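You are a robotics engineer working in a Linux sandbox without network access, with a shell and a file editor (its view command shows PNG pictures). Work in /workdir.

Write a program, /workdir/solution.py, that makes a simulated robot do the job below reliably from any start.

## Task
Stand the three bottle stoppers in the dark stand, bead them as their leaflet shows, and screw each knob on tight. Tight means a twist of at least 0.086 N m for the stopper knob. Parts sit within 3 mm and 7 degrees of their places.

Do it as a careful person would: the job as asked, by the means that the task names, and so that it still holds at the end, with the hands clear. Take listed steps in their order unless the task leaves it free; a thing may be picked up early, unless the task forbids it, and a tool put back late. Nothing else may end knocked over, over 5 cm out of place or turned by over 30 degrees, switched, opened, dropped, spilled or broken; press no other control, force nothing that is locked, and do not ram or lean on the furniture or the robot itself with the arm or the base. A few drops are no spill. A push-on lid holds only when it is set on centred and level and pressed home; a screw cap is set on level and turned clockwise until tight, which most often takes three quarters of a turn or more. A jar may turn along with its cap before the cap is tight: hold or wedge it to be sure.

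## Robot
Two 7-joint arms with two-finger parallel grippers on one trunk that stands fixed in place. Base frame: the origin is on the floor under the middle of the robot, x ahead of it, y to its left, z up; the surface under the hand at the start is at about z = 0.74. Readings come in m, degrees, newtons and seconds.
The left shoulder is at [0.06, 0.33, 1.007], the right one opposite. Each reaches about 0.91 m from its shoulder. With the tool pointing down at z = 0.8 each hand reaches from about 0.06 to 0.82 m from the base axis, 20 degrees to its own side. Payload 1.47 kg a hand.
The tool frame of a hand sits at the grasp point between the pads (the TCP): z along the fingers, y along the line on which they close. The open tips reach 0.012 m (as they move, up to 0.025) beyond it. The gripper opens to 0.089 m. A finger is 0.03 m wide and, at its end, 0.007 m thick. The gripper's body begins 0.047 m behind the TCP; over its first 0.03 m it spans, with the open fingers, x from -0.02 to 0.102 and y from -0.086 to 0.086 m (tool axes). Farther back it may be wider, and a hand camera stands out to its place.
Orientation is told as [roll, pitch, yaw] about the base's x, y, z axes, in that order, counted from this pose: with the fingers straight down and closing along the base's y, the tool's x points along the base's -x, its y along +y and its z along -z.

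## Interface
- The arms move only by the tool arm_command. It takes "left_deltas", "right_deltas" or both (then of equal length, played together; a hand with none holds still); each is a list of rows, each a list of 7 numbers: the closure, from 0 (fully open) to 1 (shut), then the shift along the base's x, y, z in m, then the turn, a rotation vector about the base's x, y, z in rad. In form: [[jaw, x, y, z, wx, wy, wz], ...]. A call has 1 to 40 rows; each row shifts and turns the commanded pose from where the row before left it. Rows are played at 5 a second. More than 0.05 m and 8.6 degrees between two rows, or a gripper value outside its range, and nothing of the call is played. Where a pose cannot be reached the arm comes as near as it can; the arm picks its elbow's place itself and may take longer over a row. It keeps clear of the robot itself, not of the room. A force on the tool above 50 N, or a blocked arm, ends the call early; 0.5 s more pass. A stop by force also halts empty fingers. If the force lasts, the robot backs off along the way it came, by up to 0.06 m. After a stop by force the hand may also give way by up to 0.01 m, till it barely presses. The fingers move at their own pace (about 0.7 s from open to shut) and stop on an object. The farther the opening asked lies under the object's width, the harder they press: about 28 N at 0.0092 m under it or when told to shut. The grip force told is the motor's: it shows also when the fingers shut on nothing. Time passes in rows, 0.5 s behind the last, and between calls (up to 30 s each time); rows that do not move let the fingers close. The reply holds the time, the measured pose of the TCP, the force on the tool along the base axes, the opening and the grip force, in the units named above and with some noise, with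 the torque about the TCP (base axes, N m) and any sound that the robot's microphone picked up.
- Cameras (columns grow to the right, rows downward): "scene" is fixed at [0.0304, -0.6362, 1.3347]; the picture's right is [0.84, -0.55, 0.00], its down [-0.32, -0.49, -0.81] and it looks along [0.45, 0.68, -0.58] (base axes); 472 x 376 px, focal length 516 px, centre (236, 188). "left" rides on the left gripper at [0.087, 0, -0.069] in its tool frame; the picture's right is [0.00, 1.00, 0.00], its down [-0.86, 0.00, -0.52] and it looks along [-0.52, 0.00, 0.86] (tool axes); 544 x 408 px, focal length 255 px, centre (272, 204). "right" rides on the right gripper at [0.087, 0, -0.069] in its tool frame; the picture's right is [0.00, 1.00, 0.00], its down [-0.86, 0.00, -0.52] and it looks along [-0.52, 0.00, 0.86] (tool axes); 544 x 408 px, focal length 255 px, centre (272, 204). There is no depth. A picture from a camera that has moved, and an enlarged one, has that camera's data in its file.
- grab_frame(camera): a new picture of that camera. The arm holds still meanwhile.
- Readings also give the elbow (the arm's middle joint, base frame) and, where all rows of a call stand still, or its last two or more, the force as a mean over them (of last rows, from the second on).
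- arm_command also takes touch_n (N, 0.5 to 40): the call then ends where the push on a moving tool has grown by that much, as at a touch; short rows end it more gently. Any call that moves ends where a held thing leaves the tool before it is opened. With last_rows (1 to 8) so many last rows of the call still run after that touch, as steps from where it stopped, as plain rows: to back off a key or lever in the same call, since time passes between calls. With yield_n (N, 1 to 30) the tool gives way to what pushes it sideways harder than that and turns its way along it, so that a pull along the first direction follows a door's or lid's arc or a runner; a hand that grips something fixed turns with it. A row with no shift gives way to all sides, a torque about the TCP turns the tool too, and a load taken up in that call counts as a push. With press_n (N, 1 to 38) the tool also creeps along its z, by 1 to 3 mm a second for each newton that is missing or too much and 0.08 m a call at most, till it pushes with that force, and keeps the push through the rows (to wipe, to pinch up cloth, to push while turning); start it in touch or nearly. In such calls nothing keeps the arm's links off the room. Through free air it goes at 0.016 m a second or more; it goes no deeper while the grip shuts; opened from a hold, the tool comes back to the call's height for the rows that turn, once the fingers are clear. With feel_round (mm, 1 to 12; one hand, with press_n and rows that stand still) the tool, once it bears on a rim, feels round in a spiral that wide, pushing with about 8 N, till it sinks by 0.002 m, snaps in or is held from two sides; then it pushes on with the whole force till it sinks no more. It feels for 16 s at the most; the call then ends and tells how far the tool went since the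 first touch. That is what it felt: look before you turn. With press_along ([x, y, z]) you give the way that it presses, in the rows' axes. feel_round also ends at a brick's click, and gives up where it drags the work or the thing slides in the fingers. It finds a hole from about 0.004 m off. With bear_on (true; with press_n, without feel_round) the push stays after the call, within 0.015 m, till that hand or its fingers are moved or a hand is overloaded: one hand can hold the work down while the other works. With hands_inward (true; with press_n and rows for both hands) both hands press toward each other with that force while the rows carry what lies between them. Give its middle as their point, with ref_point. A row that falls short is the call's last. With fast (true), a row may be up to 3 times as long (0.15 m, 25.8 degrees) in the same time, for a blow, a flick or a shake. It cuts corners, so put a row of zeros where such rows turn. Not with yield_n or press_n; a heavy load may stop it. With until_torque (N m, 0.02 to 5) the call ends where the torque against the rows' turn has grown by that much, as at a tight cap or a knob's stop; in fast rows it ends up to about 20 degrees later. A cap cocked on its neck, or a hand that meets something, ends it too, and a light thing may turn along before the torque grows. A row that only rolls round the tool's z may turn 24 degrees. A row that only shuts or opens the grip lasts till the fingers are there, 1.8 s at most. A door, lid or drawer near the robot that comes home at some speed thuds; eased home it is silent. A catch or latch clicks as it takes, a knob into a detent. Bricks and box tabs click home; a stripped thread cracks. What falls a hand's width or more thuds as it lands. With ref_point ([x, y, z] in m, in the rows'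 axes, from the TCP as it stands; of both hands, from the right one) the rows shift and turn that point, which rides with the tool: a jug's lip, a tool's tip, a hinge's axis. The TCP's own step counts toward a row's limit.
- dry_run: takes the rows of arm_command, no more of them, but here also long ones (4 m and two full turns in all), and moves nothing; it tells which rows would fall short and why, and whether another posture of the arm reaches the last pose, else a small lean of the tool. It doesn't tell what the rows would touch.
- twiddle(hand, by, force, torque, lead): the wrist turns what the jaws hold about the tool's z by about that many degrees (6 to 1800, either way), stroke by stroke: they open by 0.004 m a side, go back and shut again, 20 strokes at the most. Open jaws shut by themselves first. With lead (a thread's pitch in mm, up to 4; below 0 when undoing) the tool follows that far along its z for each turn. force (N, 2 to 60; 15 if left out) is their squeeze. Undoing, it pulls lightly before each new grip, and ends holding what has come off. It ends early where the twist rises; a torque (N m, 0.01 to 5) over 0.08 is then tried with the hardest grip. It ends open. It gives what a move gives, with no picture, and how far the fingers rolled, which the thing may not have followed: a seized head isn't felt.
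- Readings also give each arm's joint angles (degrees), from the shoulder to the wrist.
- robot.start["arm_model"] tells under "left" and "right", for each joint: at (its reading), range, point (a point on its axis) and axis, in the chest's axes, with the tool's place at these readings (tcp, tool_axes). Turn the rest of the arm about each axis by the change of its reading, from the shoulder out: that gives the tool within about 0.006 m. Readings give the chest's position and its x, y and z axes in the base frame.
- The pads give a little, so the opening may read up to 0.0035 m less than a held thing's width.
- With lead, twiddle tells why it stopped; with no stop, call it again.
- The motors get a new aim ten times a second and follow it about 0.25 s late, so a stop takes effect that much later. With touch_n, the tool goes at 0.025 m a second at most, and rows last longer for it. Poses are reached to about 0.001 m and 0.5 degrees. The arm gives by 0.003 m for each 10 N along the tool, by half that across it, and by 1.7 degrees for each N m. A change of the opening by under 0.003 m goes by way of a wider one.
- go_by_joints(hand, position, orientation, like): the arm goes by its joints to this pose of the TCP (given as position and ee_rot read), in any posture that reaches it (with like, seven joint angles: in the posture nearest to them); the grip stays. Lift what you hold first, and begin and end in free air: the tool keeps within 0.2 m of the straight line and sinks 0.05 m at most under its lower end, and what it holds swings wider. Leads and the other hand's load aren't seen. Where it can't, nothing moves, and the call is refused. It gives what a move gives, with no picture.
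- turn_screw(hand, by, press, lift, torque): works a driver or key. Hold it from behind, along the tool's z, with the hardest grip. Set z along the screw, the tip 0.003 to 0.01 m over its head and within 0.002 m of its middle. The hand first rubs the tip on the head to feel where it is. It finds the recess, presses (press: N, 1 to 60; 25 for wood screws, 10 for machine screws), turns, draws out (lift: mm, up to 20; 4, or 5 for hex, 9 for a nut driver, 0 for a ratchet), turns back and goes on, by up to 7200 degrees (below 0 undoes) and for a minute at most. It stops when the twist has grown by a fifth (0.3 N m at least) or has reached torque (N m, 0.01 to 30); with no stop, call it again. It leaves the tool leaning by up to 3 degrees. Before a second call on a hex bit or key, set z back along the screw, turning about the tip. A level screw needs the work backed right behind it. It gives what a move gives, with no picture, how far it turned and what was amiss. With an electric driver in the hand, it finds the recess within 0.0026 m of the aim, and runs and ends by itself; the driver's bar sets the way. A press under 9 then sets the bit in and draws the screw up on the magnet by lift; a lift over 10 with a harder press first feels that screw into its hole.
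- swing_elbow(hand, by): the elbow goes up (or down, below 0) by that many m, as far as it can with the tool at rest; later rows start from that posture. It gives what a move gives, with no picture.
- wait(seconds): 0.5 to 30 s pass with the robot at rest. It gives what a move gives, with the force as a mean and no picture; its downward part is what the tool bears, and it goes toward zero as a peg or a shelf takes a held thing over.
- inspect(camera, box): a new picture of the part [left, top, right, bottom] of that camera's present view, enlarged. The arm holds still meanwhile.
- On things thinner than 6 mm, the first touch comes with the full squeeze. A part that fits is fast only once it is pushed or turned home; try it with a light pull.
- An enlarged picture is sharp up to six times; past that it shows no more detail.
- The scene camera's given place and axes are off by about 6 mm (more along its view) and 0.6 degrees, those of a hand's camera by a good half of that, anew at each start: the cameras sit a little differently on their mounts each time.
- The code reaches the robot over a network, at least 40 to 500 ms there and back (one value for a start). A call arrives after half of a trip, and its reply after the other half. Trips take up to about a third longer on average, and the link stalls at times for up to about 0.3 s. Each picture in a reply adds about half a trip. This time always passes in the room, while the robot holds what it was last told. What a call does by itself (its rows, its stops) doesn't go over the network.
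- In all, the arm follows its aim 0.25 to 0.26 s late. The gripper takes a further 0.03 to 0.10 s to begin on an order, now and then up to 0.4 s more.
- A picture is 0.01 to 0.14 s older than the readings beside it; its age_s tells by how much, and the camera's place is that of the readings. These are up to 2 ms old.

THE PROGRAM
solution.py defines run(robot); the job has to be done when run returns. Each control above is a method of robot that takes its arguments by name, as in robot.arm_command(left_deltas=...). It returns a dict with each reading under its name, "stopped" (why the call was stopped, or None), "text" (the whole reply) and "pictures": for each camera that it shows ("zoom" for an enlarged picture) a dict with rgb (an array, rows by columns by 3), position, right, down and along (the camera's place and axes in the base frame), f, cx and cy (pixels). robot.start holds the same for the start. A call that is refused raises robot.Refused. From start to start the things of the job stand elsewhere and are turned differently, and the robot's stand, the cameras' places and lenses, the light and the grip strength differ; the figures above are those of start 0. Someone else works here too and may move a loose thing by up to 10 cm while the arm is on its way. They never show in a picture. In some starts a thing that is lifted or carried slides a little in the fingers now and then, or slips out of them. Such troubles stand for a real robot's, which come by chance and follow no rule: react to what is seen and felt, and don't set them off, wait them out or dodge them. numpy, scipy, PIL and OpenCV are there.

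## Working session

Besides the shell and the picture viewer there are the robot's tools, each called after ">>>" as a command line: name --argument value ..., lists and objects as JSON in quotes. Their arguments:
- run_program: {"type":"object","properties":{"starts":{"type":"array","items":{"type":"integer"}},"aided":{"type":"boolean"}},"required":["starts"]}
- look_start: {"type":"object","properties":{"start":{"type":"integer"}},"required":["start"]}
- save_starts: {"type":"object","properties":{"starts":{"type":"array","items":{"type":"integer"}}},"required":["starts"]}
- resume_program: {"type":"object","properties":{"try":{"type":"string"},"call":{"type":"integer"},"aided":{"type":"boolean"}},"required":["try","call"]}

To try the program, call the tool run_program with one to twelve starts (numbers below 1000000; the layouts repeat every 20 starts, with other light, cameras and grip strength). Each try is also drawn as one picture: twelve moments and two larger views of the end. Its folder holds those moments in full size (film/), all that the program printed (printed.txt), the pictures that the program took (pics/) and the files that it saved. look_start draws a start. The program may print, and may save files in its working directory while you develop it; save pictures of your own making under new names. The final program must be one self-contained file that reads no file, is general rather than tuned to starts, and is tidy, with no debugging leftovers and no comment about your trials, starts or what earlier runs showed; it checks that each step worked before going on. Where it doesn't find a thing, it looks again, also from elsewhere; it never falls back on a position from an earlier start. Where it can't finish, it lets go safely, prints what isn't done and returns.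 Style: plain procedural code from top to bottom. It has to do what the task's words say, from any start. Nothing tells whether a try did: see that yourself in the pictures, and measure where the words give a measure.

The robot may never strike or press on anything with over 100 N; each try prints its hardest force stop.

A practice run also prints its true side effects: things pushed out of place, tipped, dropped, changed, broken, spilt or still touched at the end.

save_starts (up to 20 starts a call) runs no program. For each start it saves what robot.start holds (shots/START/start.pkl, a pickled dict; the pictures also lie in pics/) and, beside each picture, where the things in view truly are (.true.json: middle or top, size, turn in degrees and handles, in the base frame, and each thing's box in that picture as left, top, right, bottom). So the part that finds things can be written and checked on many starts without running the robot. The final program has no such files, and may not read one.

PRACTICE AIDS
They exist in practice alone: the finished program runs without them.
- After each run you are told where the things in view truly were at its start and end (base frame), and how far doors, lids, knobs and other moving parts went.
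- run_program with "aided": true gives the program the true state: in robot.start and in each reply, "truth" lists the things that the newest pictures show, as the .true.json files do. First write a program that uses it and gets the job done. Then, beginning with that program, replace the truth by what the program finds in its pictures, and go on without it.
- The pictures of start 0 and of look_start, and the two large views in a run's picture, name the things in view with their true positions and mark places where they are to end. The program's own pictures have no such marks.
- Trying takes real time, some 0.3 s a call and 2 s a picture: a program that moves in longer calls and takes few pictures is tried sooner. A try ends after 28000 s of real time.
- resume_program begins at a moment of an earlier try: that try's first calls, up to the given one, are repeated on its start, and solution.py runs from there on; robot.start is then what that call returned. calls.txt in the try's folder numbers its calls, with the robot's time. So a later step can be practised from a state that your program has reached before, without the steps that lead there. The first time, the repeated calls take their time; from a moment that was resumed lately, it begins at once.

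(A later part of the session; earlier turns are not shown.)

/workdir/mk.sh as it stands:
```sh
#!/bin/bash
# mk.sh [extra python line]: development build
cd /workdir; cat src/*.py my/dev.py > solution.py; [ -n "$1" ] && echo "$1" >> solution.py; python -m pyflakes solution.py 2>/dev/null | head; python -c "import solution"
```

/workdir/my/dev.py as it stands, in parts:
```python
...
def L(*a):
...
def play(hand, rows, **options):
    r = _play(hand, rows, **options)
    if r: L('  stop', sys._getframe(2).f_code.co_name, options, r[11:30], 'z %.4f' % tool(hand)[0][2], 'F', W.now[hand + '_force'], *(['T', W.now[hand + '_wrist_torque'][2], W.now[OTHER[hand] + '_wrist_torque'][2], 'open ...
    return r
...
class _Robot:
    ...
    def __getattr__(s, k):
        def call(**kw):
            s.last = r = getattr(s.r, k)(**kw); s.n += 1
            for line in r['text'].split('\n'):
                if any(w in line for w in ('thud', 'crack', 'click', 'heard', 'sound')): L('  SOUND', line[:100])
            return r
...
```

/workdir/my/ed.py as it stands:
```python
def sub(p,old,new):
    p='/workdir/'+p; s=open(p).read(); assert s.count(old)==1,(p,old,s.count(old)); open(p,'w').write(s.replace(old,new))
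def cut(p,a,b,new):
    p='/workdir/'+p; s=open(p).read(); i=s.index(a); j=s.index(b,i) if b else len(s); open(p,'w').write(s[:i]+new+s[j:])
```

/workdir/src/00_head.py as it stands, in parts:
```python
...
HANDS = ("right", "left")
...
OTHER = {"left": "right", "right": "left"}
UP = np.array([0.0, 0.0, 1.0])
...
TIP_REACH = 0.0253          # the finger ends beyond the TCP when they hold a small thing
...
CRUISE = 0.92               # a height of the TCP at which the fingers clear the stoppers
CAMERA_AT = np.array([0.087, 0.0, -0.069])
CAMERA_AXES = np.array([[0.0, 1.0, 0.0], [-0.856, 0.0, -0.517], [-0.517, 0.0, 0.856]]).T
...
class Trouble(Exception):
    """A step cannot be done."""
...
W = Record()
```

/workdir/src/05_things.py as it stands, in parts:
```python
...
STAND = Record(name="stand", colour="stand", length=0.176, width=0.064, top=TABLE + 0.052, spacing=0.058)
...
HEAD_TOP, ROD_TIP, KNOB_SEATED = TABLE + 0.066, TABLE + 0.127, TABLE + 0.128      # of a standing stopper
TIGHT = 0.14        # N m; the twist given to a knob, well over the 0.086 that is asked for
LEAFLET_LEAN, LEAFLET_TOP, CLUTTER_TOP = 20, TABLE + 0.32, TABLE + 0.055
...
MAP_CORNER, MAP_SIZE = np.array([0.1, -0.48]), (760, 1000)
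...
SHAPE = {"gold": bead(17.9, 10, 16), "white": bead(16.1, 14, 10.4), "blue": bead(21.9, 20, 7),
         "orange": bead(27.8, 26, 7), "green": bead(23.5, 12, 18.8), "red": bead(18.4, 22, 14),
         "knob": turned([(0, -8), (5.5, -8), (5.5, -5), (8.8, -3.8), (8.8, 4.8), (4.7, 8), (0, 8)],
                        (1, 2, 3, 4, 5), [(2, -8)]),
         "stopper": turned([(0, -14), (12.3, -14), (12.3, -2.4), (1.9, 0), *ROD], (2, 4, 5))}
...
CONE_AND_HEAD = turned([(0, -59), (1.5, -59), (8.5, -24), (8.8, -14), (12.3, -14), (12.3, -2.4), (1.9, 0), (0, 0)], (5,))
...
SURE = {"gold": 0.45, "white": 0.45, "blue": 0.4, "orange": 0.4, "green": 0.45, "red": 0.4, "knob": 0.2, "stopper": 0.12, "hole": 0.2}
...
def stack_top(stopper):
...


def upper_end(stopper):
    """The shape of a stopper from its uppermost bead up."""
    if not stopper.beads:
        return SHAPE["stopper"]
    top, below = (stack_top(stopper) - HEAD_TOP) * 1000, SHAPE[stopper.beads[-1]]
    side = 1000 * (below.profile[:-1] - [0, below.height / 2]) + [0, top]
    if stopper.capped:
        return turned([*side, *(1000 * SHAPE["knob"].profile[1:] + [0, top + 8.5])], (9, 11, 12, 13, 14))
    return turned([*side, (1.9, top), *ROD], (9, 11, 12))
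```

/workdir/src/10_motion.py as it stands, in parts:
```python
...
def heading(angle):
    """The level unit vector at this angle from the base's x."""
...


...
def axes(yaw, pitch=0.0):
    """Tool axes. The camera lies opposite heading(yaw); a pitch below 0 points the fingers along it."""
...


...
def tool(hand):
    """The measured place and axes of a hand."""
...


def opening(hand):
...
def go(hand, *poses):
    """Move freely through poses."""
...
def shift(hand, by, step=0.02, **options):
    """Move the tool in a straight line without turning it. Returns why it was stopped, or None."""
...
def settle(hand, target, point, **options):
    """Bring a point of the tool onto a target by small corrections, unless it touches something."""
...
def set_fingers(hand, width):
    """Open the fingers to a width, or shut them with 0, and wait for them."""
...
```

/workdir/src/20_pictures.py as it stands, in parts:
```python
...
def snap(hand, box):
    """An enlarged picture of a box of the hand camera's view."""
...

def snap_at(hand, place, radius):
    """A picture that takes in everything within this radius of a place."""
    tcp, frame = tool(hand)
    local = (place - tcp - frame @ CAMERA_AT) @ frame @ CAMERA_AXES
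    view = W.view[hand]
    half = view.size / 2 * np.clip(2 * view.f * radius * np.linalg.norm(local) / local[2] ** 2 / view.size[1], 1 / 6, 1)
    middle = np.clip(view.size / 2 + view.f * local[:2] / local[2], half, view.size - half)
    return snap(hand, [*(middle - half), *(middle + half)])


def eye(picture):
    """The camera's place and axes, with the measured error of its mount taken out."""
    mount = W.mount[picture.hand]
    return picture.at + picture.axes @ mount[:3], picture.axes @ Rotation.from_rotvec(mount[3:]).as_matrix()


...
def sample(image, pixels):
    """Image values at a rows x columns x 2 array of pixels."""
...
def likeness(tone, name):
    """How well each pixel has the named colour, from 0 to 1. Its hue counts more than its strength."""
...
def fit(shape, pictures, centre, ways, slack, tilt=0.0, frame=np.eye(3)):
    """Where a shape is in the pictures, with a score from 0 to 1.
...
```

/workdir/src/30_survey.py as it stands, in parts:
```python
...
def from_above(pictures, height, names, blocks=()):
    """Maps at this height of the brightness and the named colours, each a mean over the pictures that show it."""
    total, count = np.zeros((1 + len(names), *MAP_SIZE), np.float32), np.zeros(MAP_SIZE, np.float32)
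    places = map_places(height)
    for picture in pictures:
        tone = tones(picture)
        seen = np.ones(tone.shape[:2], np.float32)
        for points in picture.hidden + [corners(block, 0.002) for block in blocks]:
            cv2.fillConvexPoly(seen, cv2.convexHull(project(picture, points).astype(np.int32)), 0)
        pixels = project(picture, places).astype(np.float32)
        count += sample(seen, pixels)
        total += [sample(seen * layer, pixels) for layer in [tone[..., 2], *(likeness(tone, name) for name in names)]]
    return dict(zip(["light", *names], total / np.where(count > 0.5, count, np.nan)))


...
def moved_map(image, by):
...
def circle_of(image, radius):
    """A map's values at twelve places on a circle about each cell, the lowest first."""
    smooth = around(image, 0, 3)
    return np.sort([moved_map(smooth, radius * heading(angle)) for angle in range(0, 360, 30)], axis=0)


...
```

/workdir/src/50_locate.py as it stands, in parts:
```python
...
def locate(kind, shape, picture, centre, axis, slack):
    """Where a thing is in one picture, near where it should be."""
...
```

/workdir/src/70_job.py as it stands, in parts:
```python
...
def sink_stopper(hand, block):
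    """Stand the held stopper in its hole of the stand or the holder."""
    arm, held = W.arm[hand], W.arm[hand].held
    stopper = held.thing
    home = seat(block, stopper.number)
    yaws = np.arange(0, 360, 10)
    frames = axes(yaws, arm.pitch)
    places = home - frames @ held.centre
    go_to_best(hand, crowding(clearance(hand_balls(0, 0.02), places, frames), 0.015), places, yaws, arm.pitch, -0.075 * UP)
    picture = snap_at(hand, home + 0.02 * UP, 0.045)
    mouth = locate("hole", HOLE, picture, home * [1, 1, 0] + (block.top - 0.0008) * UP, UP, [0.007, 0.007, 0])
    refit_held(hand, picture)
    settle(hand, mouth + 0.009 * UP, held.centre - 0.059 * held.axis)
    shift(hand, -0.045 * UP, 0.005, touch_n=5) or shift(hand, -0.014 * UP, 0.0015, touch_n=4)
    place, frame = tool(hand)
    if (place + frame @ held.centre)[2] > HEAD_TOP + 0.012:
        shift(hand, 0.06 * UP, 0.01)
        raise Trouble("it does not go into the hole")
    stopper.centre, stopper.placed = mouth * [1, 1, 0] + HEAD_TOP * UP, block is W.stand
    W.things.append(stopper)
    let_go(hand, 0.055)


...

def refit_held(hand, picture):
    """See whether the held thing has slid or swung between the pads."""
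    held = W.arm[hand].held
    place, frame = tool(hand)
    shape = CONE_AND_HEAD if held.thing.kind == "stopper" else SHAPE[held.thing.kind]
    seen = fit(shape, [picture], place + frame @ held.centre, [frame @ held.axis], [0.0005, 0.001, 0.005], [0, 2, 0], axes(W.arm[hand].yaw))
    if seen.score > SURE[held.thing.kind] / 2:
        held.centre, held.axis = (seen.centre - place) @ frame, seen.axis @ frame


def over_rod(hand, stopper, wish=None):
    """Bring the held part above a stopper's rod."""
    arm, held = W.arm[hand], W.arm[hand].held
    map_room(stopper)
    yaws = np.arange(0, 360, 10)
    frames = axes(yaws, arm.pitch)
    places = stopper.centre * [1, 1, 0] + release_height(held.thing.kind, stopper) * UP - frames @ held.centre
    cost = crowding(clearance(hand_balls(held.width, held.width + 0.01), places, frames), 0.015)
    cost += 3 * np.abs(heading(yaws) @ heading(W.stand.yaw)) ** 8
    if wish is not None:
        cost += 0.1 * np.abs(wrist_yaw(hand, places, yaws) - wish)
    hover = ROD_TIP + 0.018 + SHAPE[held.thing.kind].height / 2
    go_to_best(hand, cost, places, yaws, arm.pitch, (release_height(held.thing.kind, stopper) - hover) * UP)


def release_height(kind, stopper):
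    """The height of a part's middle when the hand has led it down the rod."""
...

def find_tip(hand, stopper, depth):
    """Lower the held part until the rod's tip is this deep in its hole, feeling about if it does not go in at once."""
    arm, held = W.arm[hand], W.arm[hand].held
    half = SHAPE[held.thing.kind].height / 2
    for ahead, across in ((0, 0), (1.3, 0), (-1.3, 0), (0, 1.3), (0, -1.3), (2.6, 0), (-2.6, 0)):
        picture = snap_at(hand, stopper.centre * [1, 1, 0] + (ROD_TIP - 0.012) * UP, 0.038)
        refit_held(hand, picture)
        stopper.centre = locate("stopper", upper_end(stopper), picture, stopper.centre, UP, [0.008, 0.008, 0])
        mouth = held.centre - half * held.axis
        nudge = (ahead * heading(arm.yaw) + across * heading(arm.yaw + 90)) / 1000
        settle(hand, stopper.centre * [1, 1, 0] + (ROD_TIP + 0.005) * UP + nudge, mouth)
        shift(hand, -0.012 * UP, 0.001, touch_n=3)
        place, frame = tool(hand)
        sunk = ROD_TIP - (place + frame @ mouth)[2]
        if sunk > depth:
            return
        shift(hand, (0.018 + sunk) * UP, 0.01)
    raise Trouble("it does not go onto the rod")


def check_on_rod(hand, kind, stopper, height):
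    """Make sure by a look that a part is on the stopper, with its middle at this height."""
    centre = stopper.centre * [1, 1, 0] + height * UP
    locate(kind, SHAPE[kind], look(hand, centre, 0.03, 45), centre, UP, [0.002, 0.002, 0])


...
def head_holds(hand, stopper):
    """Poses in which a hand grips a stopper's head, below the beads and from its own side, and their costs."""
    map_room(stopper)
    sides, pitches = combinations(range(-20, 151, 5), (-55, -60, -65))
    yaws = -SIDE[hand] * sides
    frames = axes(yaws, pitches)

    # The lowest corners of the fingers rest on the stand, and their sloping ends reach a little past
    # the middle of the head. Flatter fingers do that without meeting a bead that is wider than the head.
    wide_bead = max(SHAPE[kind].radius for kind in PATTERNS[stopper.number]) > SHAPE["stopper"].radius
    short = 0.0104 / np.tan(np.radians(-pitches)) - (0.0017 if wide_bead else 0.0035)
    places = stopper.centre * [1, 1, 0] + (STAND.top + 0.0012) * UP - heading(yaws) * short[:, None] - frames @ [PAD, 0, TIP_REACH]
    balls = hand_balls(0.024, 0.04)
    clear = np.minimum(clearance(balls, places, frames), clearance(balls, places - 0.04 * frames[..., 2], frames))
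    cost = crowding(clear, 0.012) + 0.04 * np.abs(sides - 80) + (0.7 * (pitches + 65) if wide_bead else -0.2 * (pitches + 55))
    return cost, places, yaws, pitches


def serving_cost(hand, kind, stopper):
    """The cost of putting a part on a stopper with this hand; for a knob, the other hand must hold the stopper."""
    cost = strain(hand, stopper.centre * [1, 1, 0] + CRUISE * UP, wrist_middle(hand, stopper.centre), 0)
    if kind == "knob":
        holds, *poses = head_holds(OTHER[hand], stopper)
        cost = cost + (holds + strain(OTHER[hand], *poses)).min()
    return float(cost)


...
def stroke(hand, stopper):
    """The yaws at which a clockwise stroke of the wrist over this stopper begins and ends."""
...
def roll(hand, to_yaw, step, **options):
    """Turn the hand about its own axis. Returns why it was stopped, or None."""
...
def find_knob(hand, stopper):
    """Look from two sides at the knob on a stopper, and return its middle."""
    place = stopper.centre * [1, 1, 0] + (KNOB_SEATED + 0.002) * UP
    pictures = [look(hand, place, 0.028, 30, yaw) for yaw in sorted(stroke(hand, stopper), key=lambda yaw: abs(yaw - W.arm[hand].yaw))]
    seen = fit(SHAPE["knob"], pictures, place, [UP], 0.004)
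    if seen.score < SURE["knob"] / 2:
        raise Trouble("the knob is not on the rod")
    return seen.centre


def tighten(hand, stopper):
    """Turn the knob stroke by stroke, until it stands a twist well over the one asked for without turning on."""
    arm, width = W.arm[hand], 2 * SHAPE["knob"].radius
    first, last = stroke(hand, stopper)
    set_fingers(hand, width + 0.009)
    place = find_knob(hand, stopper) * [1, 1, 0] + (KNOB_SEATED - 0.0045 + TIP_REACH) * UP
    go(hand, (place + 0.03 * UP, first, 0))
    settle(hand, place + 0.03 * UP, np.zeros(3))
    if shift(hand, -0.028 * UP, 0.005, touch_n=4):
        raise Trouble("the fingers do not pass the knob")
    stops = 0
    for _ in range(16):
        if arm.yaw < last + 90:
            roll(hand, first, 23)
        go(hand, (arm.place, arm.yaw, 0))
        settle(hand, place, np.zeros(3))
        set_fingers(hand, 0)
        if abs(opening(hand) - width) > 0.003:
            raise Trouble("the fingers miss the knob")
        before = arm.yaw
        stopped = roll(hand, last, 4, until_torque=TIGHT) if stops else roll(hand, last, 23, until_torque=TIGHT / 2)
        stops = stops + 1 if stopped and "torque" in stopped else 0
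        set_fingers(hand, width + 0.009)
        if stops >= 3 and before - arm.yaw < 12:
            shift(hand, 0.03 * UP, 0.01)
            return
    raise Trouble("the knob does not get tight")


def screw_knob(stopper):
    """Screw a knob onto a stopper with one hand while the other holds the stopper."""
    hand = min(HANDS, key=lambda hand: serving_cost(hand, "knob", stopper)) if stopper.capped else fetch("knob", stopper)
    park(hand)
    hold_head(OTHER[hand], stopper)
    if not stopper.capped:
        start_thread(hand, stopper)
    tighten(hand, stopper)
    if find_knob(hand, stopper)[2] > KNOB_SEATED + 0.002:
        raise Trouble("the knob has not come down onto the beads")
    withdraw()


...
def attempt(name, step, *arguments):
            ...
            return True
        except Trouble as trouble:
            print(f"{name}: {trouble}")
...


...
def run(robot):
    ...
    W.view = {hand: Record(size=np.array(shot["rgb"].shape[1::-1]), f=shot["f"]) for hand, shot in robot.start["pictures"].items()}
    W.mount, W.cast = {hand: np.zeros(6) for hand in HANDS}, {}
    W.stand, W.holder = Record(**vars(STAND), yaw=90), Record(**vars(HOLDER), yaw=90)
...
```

```bash
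cd /workdir && ls runs && grep -l twiddle runs/*/calls.txt | head; grep -A40 "== knob on stopper 1" runs/022_start120/log.txt | cut -c1-210 | head -70; ls runs/022_start120
```

```text
002_start1
003_start0
004_start0
005_start0
006_start0
007_start0
008_start0
009_start0
010_start10
011_start0
012_start0
013_start0
014_start0
015_start20
015_start21
015_start22
015_start23
016_start20
016_start22
017_start42
017_start43
017_start47
017_start48
017_start49
017_start57
018_start0
019_start0
020_start100
020_start103
020_start106
020_start108
020_start109
020_start117
021_start0
022_start120
022_start123
022_start128
022_start137
023_start140
runs/006_start0/calls.txt
runs/011_start0/calls.txt
runs/012_start0/calls.txt
runs/013_start0/calls.txt
runs/014_start0/calls.txt
 760.4 == knob on stopper 1 MB 399
 773.3   fit#117 rest_pose white p84 0.19 moved [-0. -0.  2.] lean 73 err [ 0.4 -0.   1.6]
 773.3   fit#119 rest_pose knob p84 0.46 moved [ 0. -0. -0.] lean 2 err [ 0.4  0.5 -0.9]
 784.8   at fetch right [573. -64. 798.] yaw -119 pitch 0 cost 5.9 off [ 0.6  0.3 -0.7] J [  3  36  29 100 -23  49 -18]
 785.6   fit#120 grip knob p85 0.43 moved [0.4 0.1 0. ] lean 0 err [0.7 0.5 0. ]
 808.2   fit#121 find_stopper rod p86 0.35 moved [1.4 0.4 0. ] lean 0 err [1.2 0.2 0. ]
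 812.9   at hold_head left [394.  82. 843.] yaw 275 pitch -55 cost 0.2 off [ 1.4 -0.1 -0.3] J [  9   1   8 150  90  49  35]
 822.0   stop hold_head {'touch_n': 1.5} stopped in row 11 (left hand): the force on the tool changed z 0.8182 F [0.0, -0.7, -0.3]
 829.0   at over_rod right [399.  33. 912.] yaw 0 pitch 0 cost 0.2 off [ 0.4 -0.3  0.6] J [  39    8    8  116   -2   55 -132]
 829.0   fit#122 refit_held knob p87 0.29 moved [-0.5  0.7  0.8] lean 0 err [-0.9  0.5  0.4]
 829.0   fit#123 find_tip rod p87 0.43 moved [ 0.4 -0.3  0. ] lean 0 err [ 0.6 -0.1  0. ]
 835.2   stop find_tip {'touch_n': 3} stopped in row 7 (right hand): the force on the tool changed z 0.8933 F [-0.1, -0.1, -0.4]
 836.4   fit#124 refit_held knob p88 0.28 moved [-0.1  0.4  0.1] lean 1 err [-1.   1.4  0.3]
 836.4   fit#125 find_tip rod p88 0.44 moved [-0.   0.2  0. ] lean 0 err [0.6 0.1 0. ]
 843.1   stop find_tip {'touch_n': 3} stopped in row 9 (right hand): the force on the tool changed z 0.8933 F [-0.4, -0.3, 0.5]
 844.2   fit#126 refit_held knob p89 0.27 moved [ 0.2 -0.3 -0.3] lean 1 err [-0.4  0.8 -0. ]
 844.2   fit#127 find_tip rod p89 0.44 moved [ 0.2 -0.2  0. ] lean 0 err [ 0.7 -0.1  0. ]
 851.3   stop find_tip {'touch_n': 3} stopped in row 12 (right hand): the force on the tool change z 0.8902 F [0.2, 1.3, 0.5]
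 860.3   stop start_thread {'touch_n': 3} stopped in row 4 (right hand): the force on the tool changed z 0.8902 F [-1.1, -0.6, -1.6]
 873.1   fit#128 find_knob knob p91 0.39 moved [-0.7  0.9  2.2] lean 0 err [ 0.1 -0.1  0.2]
 960.4   stop tighten {'until_torque': 0.07} stopped in row 12 (right hand): the torque grew by the amoun z 0.8885 F [-0.8, -0.8, -0.3]
 973.1   stop tighten {'until_torque': 0.14} stopped in row 6 (right hand): the torque grew by the amount z 0.8887 F [0.2, -0.1, 1.1]
 980.0   stop tighten {'until_torque': 0.14} stopped in row 2 (right hand): the torque grew by the amount z 0.8888 F [1.0, 0.4, 0.2]
 992.1   fit#129 find_knob knob p93 0.38 moved [-0.7  1.5 -2.4] lean 0 err [ 0.1  0.4 -0.4]
1005.8 == knob on stopper 2 MB 399
1012.8   fit#131 rest_pose white p95 0.23 moved [0.  0.  0.1] lean 68
1012.8   fit#133 rest_pose knob p95 0.39 moved [-0.  -0.  -0.1] lean 2
1024.2   at fetch right [ 225. -124.  798.] yaw -180 pitch 0 cost 10.1 off [-0.1  0.2  0.8] J [ -4 -41  67 166  54  47  13]
1024.9   fit#134 grip knob p96 0.33 moved [0.6 0.1 0. ] lean 0
1047.2   fit#135 find_stopper rod p97 0.25 moved [1.1 0.9 0. ] lean 0 err [0.7 1.8 0. ]
1053.9   at hold_head left [335. -23. 843.] yaw 0 pitch -55 cost 4.2 off [ 0.  -0.7 -0.7] J [ 30   9  41 143 -89  56 -37]
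1063.0   stop hold_head {'touch_n': 1.5} stopped in row 10 (left hand): the force on the tool changed z 0.8180 F [-0.2, -0.9, 0.3]
1070.3   at over_rod right [390. -23. 911.] yaw 0 pitch 0 cost 0.2 off [ 0.1 -1.6 -0. ] J [  42    0    1  127    0   53 -137]
1070.3   fit#136 refit_held knob p98 0.32 moved [0.4 0.5 0.5] lean 0
1070.3   fit#137 find_tip rod p98 0.46 moved [-0.4  1.   0. ] lean 0 err [0.3 0.8 0. ]
1077.1   stop find_tip {'touch_n': 3} stopped in row 10 (right hand): the force on the tool change z 0.8897 F [-0.6, -0.2, -0.2]
1086.3   stop start_thread {'touch_n': 3} stopped in row 6 (right hand): the force on the tool changed z 0.8902 F [-0.3, -0.5, -2.3]
1099.2   fit#138 find_knob knob p100 0.44 moved [1.1 0.1 2. ] lean 0
1192.7   stop tighten {'until_torque': 0.07} stopped in row 12 (right hand): the torque grew by the amoun z 0.8883 F [0.5, -0.9, 0.5]
1205.4   stop tighten {'until_torque': 0.14} stopped in row 9 (right hand): the torque grew by the amount z 0.8891 F [1.0, 0.7, 0.3]
1219.1   stop tighten {'until_torque': 0.14} stopped in row 22 (left hand): the held thing left the tool; z 0.8900 F [0.0, -1.2, 0.6]
calls.txt
dev.pkl
film
film.png
log.txt
pics
printed.txt
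solution.py
```

```bash
cd /workdir && cat my/x1.py; grep -A60 "== knob" runs/023*/log.txt | cut -c1-200 | tail -50
```

```text
def tq(hand): return W.now[hand + '_wrist_torque'][2]
def yaws(hand):
    snap(hand, [200, 150, 340, 255]); t = W.robot.last['truth']
    return [x['yaw'] for x in t if ('knob' in x['name'] or 'bottle' in x['name']) and np.hypot(*(np.array(x['centre']) - W.stoppers[1].centre)[:2]) < 0.015], [np.r_[np.array(x['centre'][:2]) * 1000, x['yaw']] for x in t if 'stand' in x['name']]
def experiment(stopper):
    hand = fetch('knob', stopper); park(hand); hold_head(OTHER[hand], stopper); L('held', opening(OTHER[hand]), W.now[OTHER[hand] + '_gripper_force'])
    arm, held = W.arm[hand], W.arm[hand].held
    first, last = stroke(hand, stopper)
    over_rod(hand, stopper, first)
    picture = snap_at(hand, stopper.centre * [1, 1, 0] + (ROD_TIP - 0.012) * UP, 0.038)
    stopper.centre = locate("stopper", upper_end(stopper), picture, stopper.centre, UP, [0.008, 0.008, 0])
    mouth = held.centre - 0.008 * held.axis
    for off in ((2.5, 0), (-1.5, -2), (0, 0)):
        settle(hand, stopper.centre * [1, 1, 0] + (ROD_TIP + 0.005) * UP + np.r_[off, 0] / 1000, mouth)
        shift(hand, -0.012 * UP, 0.001, touch_n=2); p0 = tool(hand)[0]
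        r = note(W.robot.arm_command(**{hand + '_deltas': [[1, 0, 0, 0, 0, 0, 0]] * 3}, press_n=6, feel_round=4))
        command(hand, *tool(hand)); L('feel', off, (tool(hand)[0] - p0) * 1000, tool(hand)[0] * 1000, W.now[hand + '_force'], r['stopped'], r['text'][:330].replace('\n', ' / '))
        if off != (0, 0): shift(hand, 0.012 * UP, 0.004)
    middle = arm.place + arm.axes @ held.centre
    poses = [(middle - axes(yaw) @ held.centre, yaw, 0) for yaw in np.linspace(arm.yaw, last, 36)[1:]]
    play(hand, rows_to(hand, poses, 0.04, 8.4)[::2], until_torque=0.1)
    L('caught', shift(hand, 0.004 * UP, 0.0007, touch_n=3))
    stopper.capped = True; let_go(hand, 0.03)
    width = 0.0176
    place = find_knob(hand, stopper) * [1, 1, 0] + (KNOB_SEATED - 0.0045 + TIP_REACH) * UP
    go(hand, (place + 0.03 * UP, first, 0)); shift(hand, -0.028 * UP, 0.005, touch_n=4)
    for _ in range(10):
        roll(hand, first, 23); settle(hand, place, np.zeros(3)); set_fingers(hand, 0); t0 = tq(hand)
        stopped = roll(hand, last, 23, until_torque=0.06); L('stroke', t0, tq(hand), opening(hand), 'real %d' % (_time.time() - _T0))
        set_fingers(hand, width + 0.009)
        if stopped: break
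    for steps in (36, 16):
        roll(hand, first, 23); go(hand, (arm.place, arm.yaw, 0)); settle(hand, place, np.zeros(3))
        L('free', [note(W.robot.wait(seconds=1))[hand + '_wrist_torque'][2] for _ in range(4)], yaws(hand))
        set_fingers(hand, 0); L('shut', tq(hand), opening(hand), W.now[hand + '_gripper_force'], yaws(hand))
        for k in range(steps // 4):
            o = []
            for _ in range(4):
                roll(hand, arm.yaw - 3, 3); o.append('%.2f/%.2f/%.1f' % (tq(hand), tq(OTHER[hand]), 1000 * opening(hand)))
            L('turn', 12 * k + 12, *o, opening(OTHER[hand]), *yaws(hand))
        L('wait', note(W.robot.wait(seconds=2))[hand + '_wrist_torque'][2])
        set_fingers(hand, width + 0.009)
    shift(hand, 0.03 * UP, 0.01); find_knob(hand, stopper)
_att = attempt
def attempt(name, step, *a):
    if a and a[0].number != 1: return True
    if step is screw_knob: L('==', name); experiment(*a); raise KeyboardInterrupt
    return _att(name, step, *a)
 377.1 == knob on stopper 2 real 529
 383.4   fit#62 rest_pose white p47 0.21 moved [ 0.  0. -0.] lean 66 err [0.3 0.4 3.5]
 383.4   fit#64 rest_pose knob p47 0.44 moved [ 0.  0. -0.] lean 1 err [-0.2  0.4 -0.1]
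 396.0   at fetch right [573. -64. 798.] yaw -239 pitch 0 cost 9.7 off [ 1.8  1.1 -0.5] J [ 15  34  14 101 -11  47  94]
 396.9   fit#65 grip knob p48 0.37 moved [-0. -0.  0.] lean 0 err [-0.2  0.3  0. ]
 421.1   fit#66 find_stopper rod p49 0.28 moved [0.5 1.5 0. ] lean 0 err [-0.3  1.3  0. ]
 426.3   at hold_head left [390.  31. 839.] yaw 270 pitch -60 cost 3.9 off [-0.8 -0.9  0.8] J [  6   8  16 146  94  52  31]
 440.3   stop hold_head {'touch_n': 1.5} row 11 (left hand): z 0.8170 F [-0.6, -0.4, -0.3]
 441.6 held 0.0243 27.8
 447.9   at over_rod right [390. -23. 911.] yaw 0 pitch 0 cost 0.2 off [-2.5 -0.3  1.1] J [  42    0    1  127    0   53 -137]
 447.9   fit#67 experiment rod p50 0.43 moved [-0.7 -1.4  0. ] lean 0 err [-0.  -0.1  0. ]
 454.6   stop experiment {'touch_n': 2} row 8 (right hand): z 0.8929 F [0.0, 0.2, 0.0]
 470.3 feel (2.5, 0) [ 7.4 -0.7 -8.7] [399.6 -24.4 884.2] [0.4, 0.9, 0.2] stopped in row 3 (right hand): it sank and bears again, or is held from two sides; the commanded pose is now the measured one 
 478.4   stop experiment {'touch_n': 2} row 8 (right hand): z 0.8935 F [0.3, -0.6, -0.1]
 495.6 feel (-1.5, -2) [ 1.2  5.4 -6. ] [388.1 -20.9 887.5] [-0.1, -4.6, 6.3] None time: 495.6 / left_position: [0.3881, -0.0035, 0.8176] / left_ee_rot: [-0.5, -60.4, -89.5] / left_force: [-2.1, 1.4, 
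 504.3   stop experiment {'touch_n': 2} row 10 (right hand) z 0.8905 F [0.5, -0.5, 0.4]
 521.5 feel (0, 0) [-6.6  1.4 -5.3] [382.6 -23.1 885.2] [4.6, -3.1, 5.0] None time: 521.5 / left_position: [0.3867, -0.0045, 0.8176] / left_ee_rot: [0.5, -60.4, -90.5] / left_force: [-3.4, 0.4, 2.4] /
 531.2   stop experiment {'touch_n': 3} row 4 (right hand): z 0.8833 F [2.3, 2.4, -0.6]
 531.2 caught stopped in row 4 (right hand): the force on the tool changed by as much as was asked; the commanded pose now lies on the row's line, as far along as the tool got
 543.9   fit#68 find_knob knob p52 0.14 moved [-4.7  2.  -4.3] lean 0 err [ 2.3 -0.1 -6.3]
 556.9 stroke 0.01 0.02 0.0176 real 1079
 569.9 stroke 0.01 0.0 0.0173 real 1121
 582.4 stroke 0.0 0.02 0.0177 real 1159
 591.7 stroke 0.01 0.01 0.0175 real 1192
 604.6 stroke 0.01 0.0 0.0176 real 1235
 617.1 stroke 0.03 0.05 0.0177 real 1278
 627.7   stop experiment {'until_torque': 0.06} row 12 (right hand) z 0.8883 F [0.2, 0.1, -0.4] T -0.06 0.03 open 0.0175 0.0245
 627.7 stroke 0.02 -0.06 0.0175 real 1315
 643.7 free [0.0, 0.01, -0.05, -0.04] ([-100.0, -96.0], [array([387., -25., -98.])])
 645.0 shut 0.01 0.0179 27.9 ([-100.0, -96.0], [array([387., -25., -98.])])
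 648.8 turn 12 0.05/-0.05/17.9 0.02/-0.05/17.9 0.03/-0.06/17.9 0.07/-0.07/17.9 0.0245 [-100.0, -108.0] [array([387., -25., -98.])]
 652.5 turn 24 0.07/-0.07/17.9 0.06/-0.10/17.9 0.08/-0.09/17.9 0.11/-0.08/17.9 0.0245 [-100.0, -119.0] [array([387., -25., -98.])]
 656.9 turn 36 0.06/-0.08/17.9 0.07/-0.07/17.9 0.13/-0.07/17.9 0.10/-0.12/17.9 0.0245 [-101.0, -128.0] [array([387., -25., -98.])]
 660.6 turn 48 0.08/-0.10/17.9 0.07/-0.08/17.9 0.05/-0.09/17.5 -0.03/0.00/17.5 0.0245 [-101.0, -128.0] [array([387., -25., -98.])]
 664.3 turn 60 0.05/-0.04/17.5 0.03/-0.06/17.5 0.05/-0.08/17.4 0.09/-0.12/17.4 0.0245 [-101.0, -130.0] [array([387., -25., -98.])]
 668.0 turn 72 0.17/-0.17/17.4 0.14/-0.12/17.4 0.12/-0.13/17.4 0.15/-0.16/17.4 0.0245 [-101.0, -139.0] [array([387., -25., -98.])]
 671.7 turn 84 0.18/-0.16/17.4 0.19/-0.16/17.4 0.15/-0.19/17.4 0.11/-0.16/17.4 0.0245 [-101.0, -143.0] [array([387., -25., -98.])]
 676.2 turn 96 0.12/-0.17/17.4 0.03/-0.12/18.0 0.10/-0.17/18.0 0.09/-0.15/18.0 0.0245 [-101.0, -145.0] [array([386., -25., -98.])]
 679.9 turn 108 0.11/-0.13/18.0 0.07/-0.12/18.0 0.12/-0.11/18.0 0.05/-0.12/18.0 0.0245 [-101.0, -145.0] [array([386., -25., -98.])]
 682.8 wait 0.04
 697.4 free [0.05, -0.03, -0.02, 0.0] ([-101.0, -145.0], [array([386., -25., -98.])])
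 698.7 shut 0.01 0.018 27.4 ([-101.0, -145.0], [array([386., -25., -98.])])
 702.7 turn 12 0.12/-0.14/18.0 0.12/-0.15/18.0 0.11/-0.11/18.0 0.07/-0.10/18.0 0.0245 [-101.0, -146.0] [array([386., -25., -98.])]
 707.2 turn 24 0.07/-0.01/18.0 0.09/-0.02/17.7 0.05/-0.08/17.7 0.03/-0.06/17.7 0.0245 [-101.0, -147.0] [array([386., -25., -98.])]
 711.0 turn 36 0.05/-0.08/17.7 0.00/0.00/17.7 0.05/-0.03/17.7 0.14/-0.15/17.7 0.0245 [-101.0, -147.0] [array([386., -25., -98.])]
 714.6 turn 48 0.16/-0.19/17.0 0.21/-0.21/17.0 0.20/-0.17/17.5 0.17/-0.14/17.5 0.0245 [-102.0, -149.0] [array([386., -25., -98.])]
 717.5 wait 0.08
 731.5   fit#69 find_knob knob p71 0.49 moved [-4.5  0.6 -1.5] lean 0 err [-0.5  0.5  0.5]
```

```bash
cd /workdir && cat > my/e1.py <<'EOF'
from ed import *
cut('src/20_pictures.py','def snap_at(','def eye(','''def snap_at(hand, places, radius):
    """A picture that takes in everything within this radius of one or more places."""
    tcp, frame = tool(hand)
    view = W.view[hand]
    local = (np.atleast_2d(places) - tcp - frame @ CAMERA_AT) @ frame @ CAMERA_AXES
    pixels = view.size / 2 + view.f * local[:, :2] / local[:, 2:]
    margin = view.f * radius * np.linalg.norm(local, axis=1, keepdims=True) / local[:, 2:] ** 2
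    low, high = (pixels - margin).min(0), (pixels + margin).max(0)
    half = view.size / 2 * np.clip(((high - low) / view.size).max(), 1 / 6, 1)
    middle = np.clip((low + high) / 2, half, view.size - half)
    return snap(hand, [*(middle - half), *(middle + half)])


''')
cut('src/70_job.py','def refit_held(','def over_rod(','''def refit_held(hand, picture, shape, slack):
    """See whether the held thing has swung, or shifted within slack along the tool's axes, between the pads."""
    held = W.arm[hand].held
    place, frame = tool(hand)
    seen = fit(shape, [picture], place + frame @ held.centre, [frame @ held.axis], slack, [0, 2, 0], axes(W.arm[hand].yaw))
    if seen.score > SURE[held.thing.kind] / 2:
        held.centre, held.axis = (seen.centre - place) @ frame, seen.axis @ frame


''')
sub('src/70_job.py','    refit_held(hand, picture)\n    settle(hand, mouth','    refit_held(hand, picture, CONE_AND_HEAD, [0.0005, 0.001, 0.005])\n    settle(hand, mouth')
cut('src/70_job.py','def find_tip(','def check_on_rod(','''def find_tip(hand, stopper, depth):
    """Lower the held part until the rod's tip is this deep in its hole, feeling about if it does not go in at once."""
    arm, held = W.arm[hand], W.arm[hand].held
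    shape = SHAPE[held.thing.kind]
    for ahead, across in ((0, 0), (0, 0), (1.3, 0), (-1.3, 0), (0, 1.3), (0, -1.3), (2.6, 0), (-2.6, 0)):
        picture = snap_at(hand, [arm.place + arm.axes @ held.centre, above(stopper, stack_top(stopper))], 0.021)
        refit_held(hand, picture, shape, [0.004, 0.001, 0])
        stopper.centre = locate("stopper", upper_end(stopper), picture, stopper.centre, UP, [0.008, 0.008, 0])
        mouth = held.centre - shape.height / 2 * held.axis
        nudge = (ahead * heading(arm.yaw) + across * heading(arm.yaw + 90)) / 1000
        settle(hand, above(stopper, ROD_TIP + 0.007) + nudge, mouth)
        shift(hand, -0.014 * UP, 0.001, touch_n=3)
        place, frame = tool(hand)
        sunk = ROD_TIP - (place + frame @ mouth)[2]
        if sunk > depth:
            return

        # One picture cannot tell how far the part has slid down in the fingers; its touch on the tip does.
        held.centre = held.centre + min(sunk, 0) * UP @ frame
        shift(hand, (0.018 + max(sunk, 0)) * UP, 0.01)
    raise Trouble("it does not go onto the rod")


''')
cut('src/70_job.py','def tighten(','def screw_knob(','''def turn_knob(hand, stopper, place, slowly):
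    """Grip the knob, turn it by one stroke and let go. Returns whether the twist ended the stroke."""
    arm, width = W.arm[hand], 2 * SHAPE["knob"].radius
    first, last = stroke(hand, stopper)
    if arm.yaw < last + 90:
        roll(hand, first, 23)
    go(hand, (arm.place, arm.yaw, 0))
    settle(hand, place, np.zeros(3))
    set_fingers(hand, 0)
    if abs(opening(hand) - width) > 0.003:
        raise Trouble("the fingers miss the knob")
    stopped = roll(hand, arm.yaw - 88, 4, until_torque=TIGHT) if slowly else roll(hand, last, 23, until_torque=TIGHT / 2)
    set_fingers(hand, width + 0.009)
    if abs(opening(OTHER[hand]) - 2 * SHAPE["stopper"].radius) > 0.003:
        raise Trouble("the other hand has lost the head")
    return "torque" in (stopped or "")


def tighten(hand, stopper):
    """Turn the knob briskly while it runs free, then slowly until it has stood the full twist twice running."""
    set_fingers(hand, 2 * SHAPE["knob"].radius + 0.009)
    place = find_knob(hand, stopper) * [1, 1, 0] + (KNOB_SEATED - 0.0045 + TIP_REACH) * UP
    go(hand, (place + 0.03 * UP, stroke(hand, stopper)[0], 0))
    settle(hand, place + 0.03 * UP, np.zeros(3))
    if shift(hand, -0.028 * UP, 0.005, touch_n=4):
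        raise Trouble("the fingers do not pass the knob")
    resisted = []
    while len(resisted) < 18:
        resisted.append(turn_knob(hand, stopper, place, slowly=any(resisted[-2:])))
        if resisted[-2:] == [True, True] and any(resisted[-4:-2]):
            shift(hand, 0.03 * UP, 0.01)
            return
    raise Trouble("the knob does not get tight")


''')
sub('src/05_things.py','TIGHT = 0.14 ','TIGHT = 0.13 ')
sub('src/05_things.py','def upper_end(','''def above(thing, height):
    """The place at this height on the plumb line through a thing."""
    return np.array([*thing.centre[:2], height])


def upper_end(''')
s=open('/workdir/src/70_job.py').read()
s=s.replace('stopper.centre * [1, 1, 0] + release_height(held.thing.kind, stopper) * UP','above(stopper, release_height(held.thing.kind, stopper))')
s=s.replace('stopper.centre * [1, 1, 0] + height * UP','above(stopper, height)')
s=s.replace('stopper.centre * [1, 1, 0] + (STAND.top + 0.0012) * UP','above(stopper, STAND.top + 0.0012)')
s=s.replace('stopper.centre * [1, 1, 0] + CRUISE * UP','above(stopper, CRUISE)')
s=s.replace('stopper.centre * [1, 1, 0] + (KNOB_SEATED + 0.002) * UP','above(stopper, KNOB_SEATED + 0.002)')
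s=s.replace('except Trouble as trouble','except (Trouble, W.robot.Refused) as trouble')
s=s.replace('W.mount, W.cast = {hand: np.zeros(6) for hand in HANDS}, {}','W.mount, W.cast = {hand: np.zeros(6) for hand in HANDS}, {hand: np.zeros(2) for hand in HANDS}')
open('/workdir/src/70_job.py','w').write(s)
sub('my/dev.py',"            s.last = r =","            if W.now.get('time', 0) > 2300: L('!! too long'); raise KeyboardInterrupt\n            s.last = r =")
sub('my/dev.py',"'open', opening(hand), opening(OTHER[hand])]","'open', opening(hand), opening(OTHER[hand]), 'grip', W.now[hand + '_gripper_force']]")
EOF
cd my && python e1.py && cd .. && grep -n "above" src/*.py | grep -v '"""' | cut -c1-150
```

```text
src/05_things.py:75:def above(thing, height):
src/20_pictures.py:86:    above = (at - centre) @ axis
src/20_pictures.py:87:    front = at - centre - above * axis + 1e-7
src/20_pictures.py:90:    reach = np.arccos(np.clip((radius[:-1] + widens / rises * (above - height[:-1])) / away, -1, 1))
src/20_pictures.py:96:    pieces += [([r, z, 0], [r, z, np.pi]) for r, z in shape.mouths if (above - z) * np.sign(z) > 0]
src/20_pictures.py:109:    ray = local[:, :1] + unit([away, 0, above]) * np.arange(0.001, 0.03, 0.001)[:, None]
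src/30_survey.py:3:# ---------------------------------------------------------------- finding things from above
src/30_survey.py:22:def from_above(pictures, height, names, blocks=()):
src/30_survey.py:64:    colour = from_above(pictures, block.top, [block.colour])[block.colour]
src/30_survey.py:114:    green = patches(from_above(pictures, TABLE, ["mat"])["mat"] > 0.55, 9, 3000)
src/40_room.py:152:    above = heights + (frames @ CAMERA_AT)[:, 2] - place[2]
src/40_room.py:153:    lenses = place + above[:, None] * (UP - heading(yaws) * np.tan(np.radians(slant)))
src/50_locate.py:33:    view = from_above(pictures, TABLE + 0.011, ["mat", "wood", "cloth", *PARTS], blocks)
src/70_job.py:70:    places = above(stopper, release_height(held.thing.kind, stopper)) - frames @ held.centre
src/70_job.py:89:        picture = snap_at(hand, [arm.place + arm.axes @ held.centre, above(stopper, stack_top(stopper))], 0.021)
src/70_job.py:94:        settle(hand, above(stopper, ROD_TIP + 0.007) + nudge, mouth)
src/70_job.py:109:    centre = above(stopper, height)
src/70_job.py:137:    places = above(stopper, STAND.top + 0.0012) - heading(yaws) * short[:, None] - frames @ [PAD, 0, TIP_REACH]
src/70_job.py:146:    cost = strain(hand, above(stopper, CRUISE), wrist_middle(hand, stopper.centre), 0)
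src/70_job.py:205:    place = above(stopper, KNOB_SEATED + 0.002)
```

```bash
cd /workdir && cat > my/e1.py <<'EOF'
from ed import *
import re
for f in ('05_things','70_job'):
    p=f'/workdir/src/{f}.py'; s=open(p).read(); s=re.sub(r'\babove\((stopper|thing)',r'plumb(\1',s); open(p,'w').write(s)
cut('src/70_job.py','    resisted = []','    raise Trouble("the knob does not get tight")','''    strokes = []
    for _ in range(18):
        slowly = any(resisted for _, resisted in strokes[-2:])
        strokes.append((slowly, turn_knob(hand, stopper, place, slowly)))
        if strokes[-2:] == [(True, True)] * 2:
            shift(hand, 0.03 * UP, 0.01)
            return
''')
sub('src/70_job.py','"""See whether the held thing has swung, or shifted within slack along the tool\'s axes, between the pads."""','"""See whether the held thing has swung between the pads, or shifted within slack: along them, across them and down."""')
sub('src/30_survey.py','''        total += [sample(seen * layer, pixels) for layer in [tone[..., 2], *(likeness(tone, name) for name in names)]]
    return dict(zip(["light", *names], total / np.where(count > 0.5, count, np.nan)))''','''        for layer, values in zip(total, [tone[..., 2], *(likeness(tone, name) for name in names)]):
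            layer += sample(seen * values, pixels)
    total /= np.where(count > 0.5, count, np.nan)
    return dict(zip(["light", *names], total))''')
sub('src/30_survey.py','''    return np.sort([moved_map(smooth, radius * heading(angle)) for angle in range(0, 360, 30)], axis=0)''','''    values = np.empty((12, *MAP_SIZE), np.float32)
    for number in range(12):
        values[number] = moved_map(smooth, radius * heading(30 * number))
    values.sort(axis=0)
    return values''')
EOF
cd my && python e1.py && cd .. && ./mk.sh && free -m
```

```text
               total        used        free      shared  buff/cache   available
Mem:            3987         382        3373          13         459        3604
Swap:              0           0           0
```

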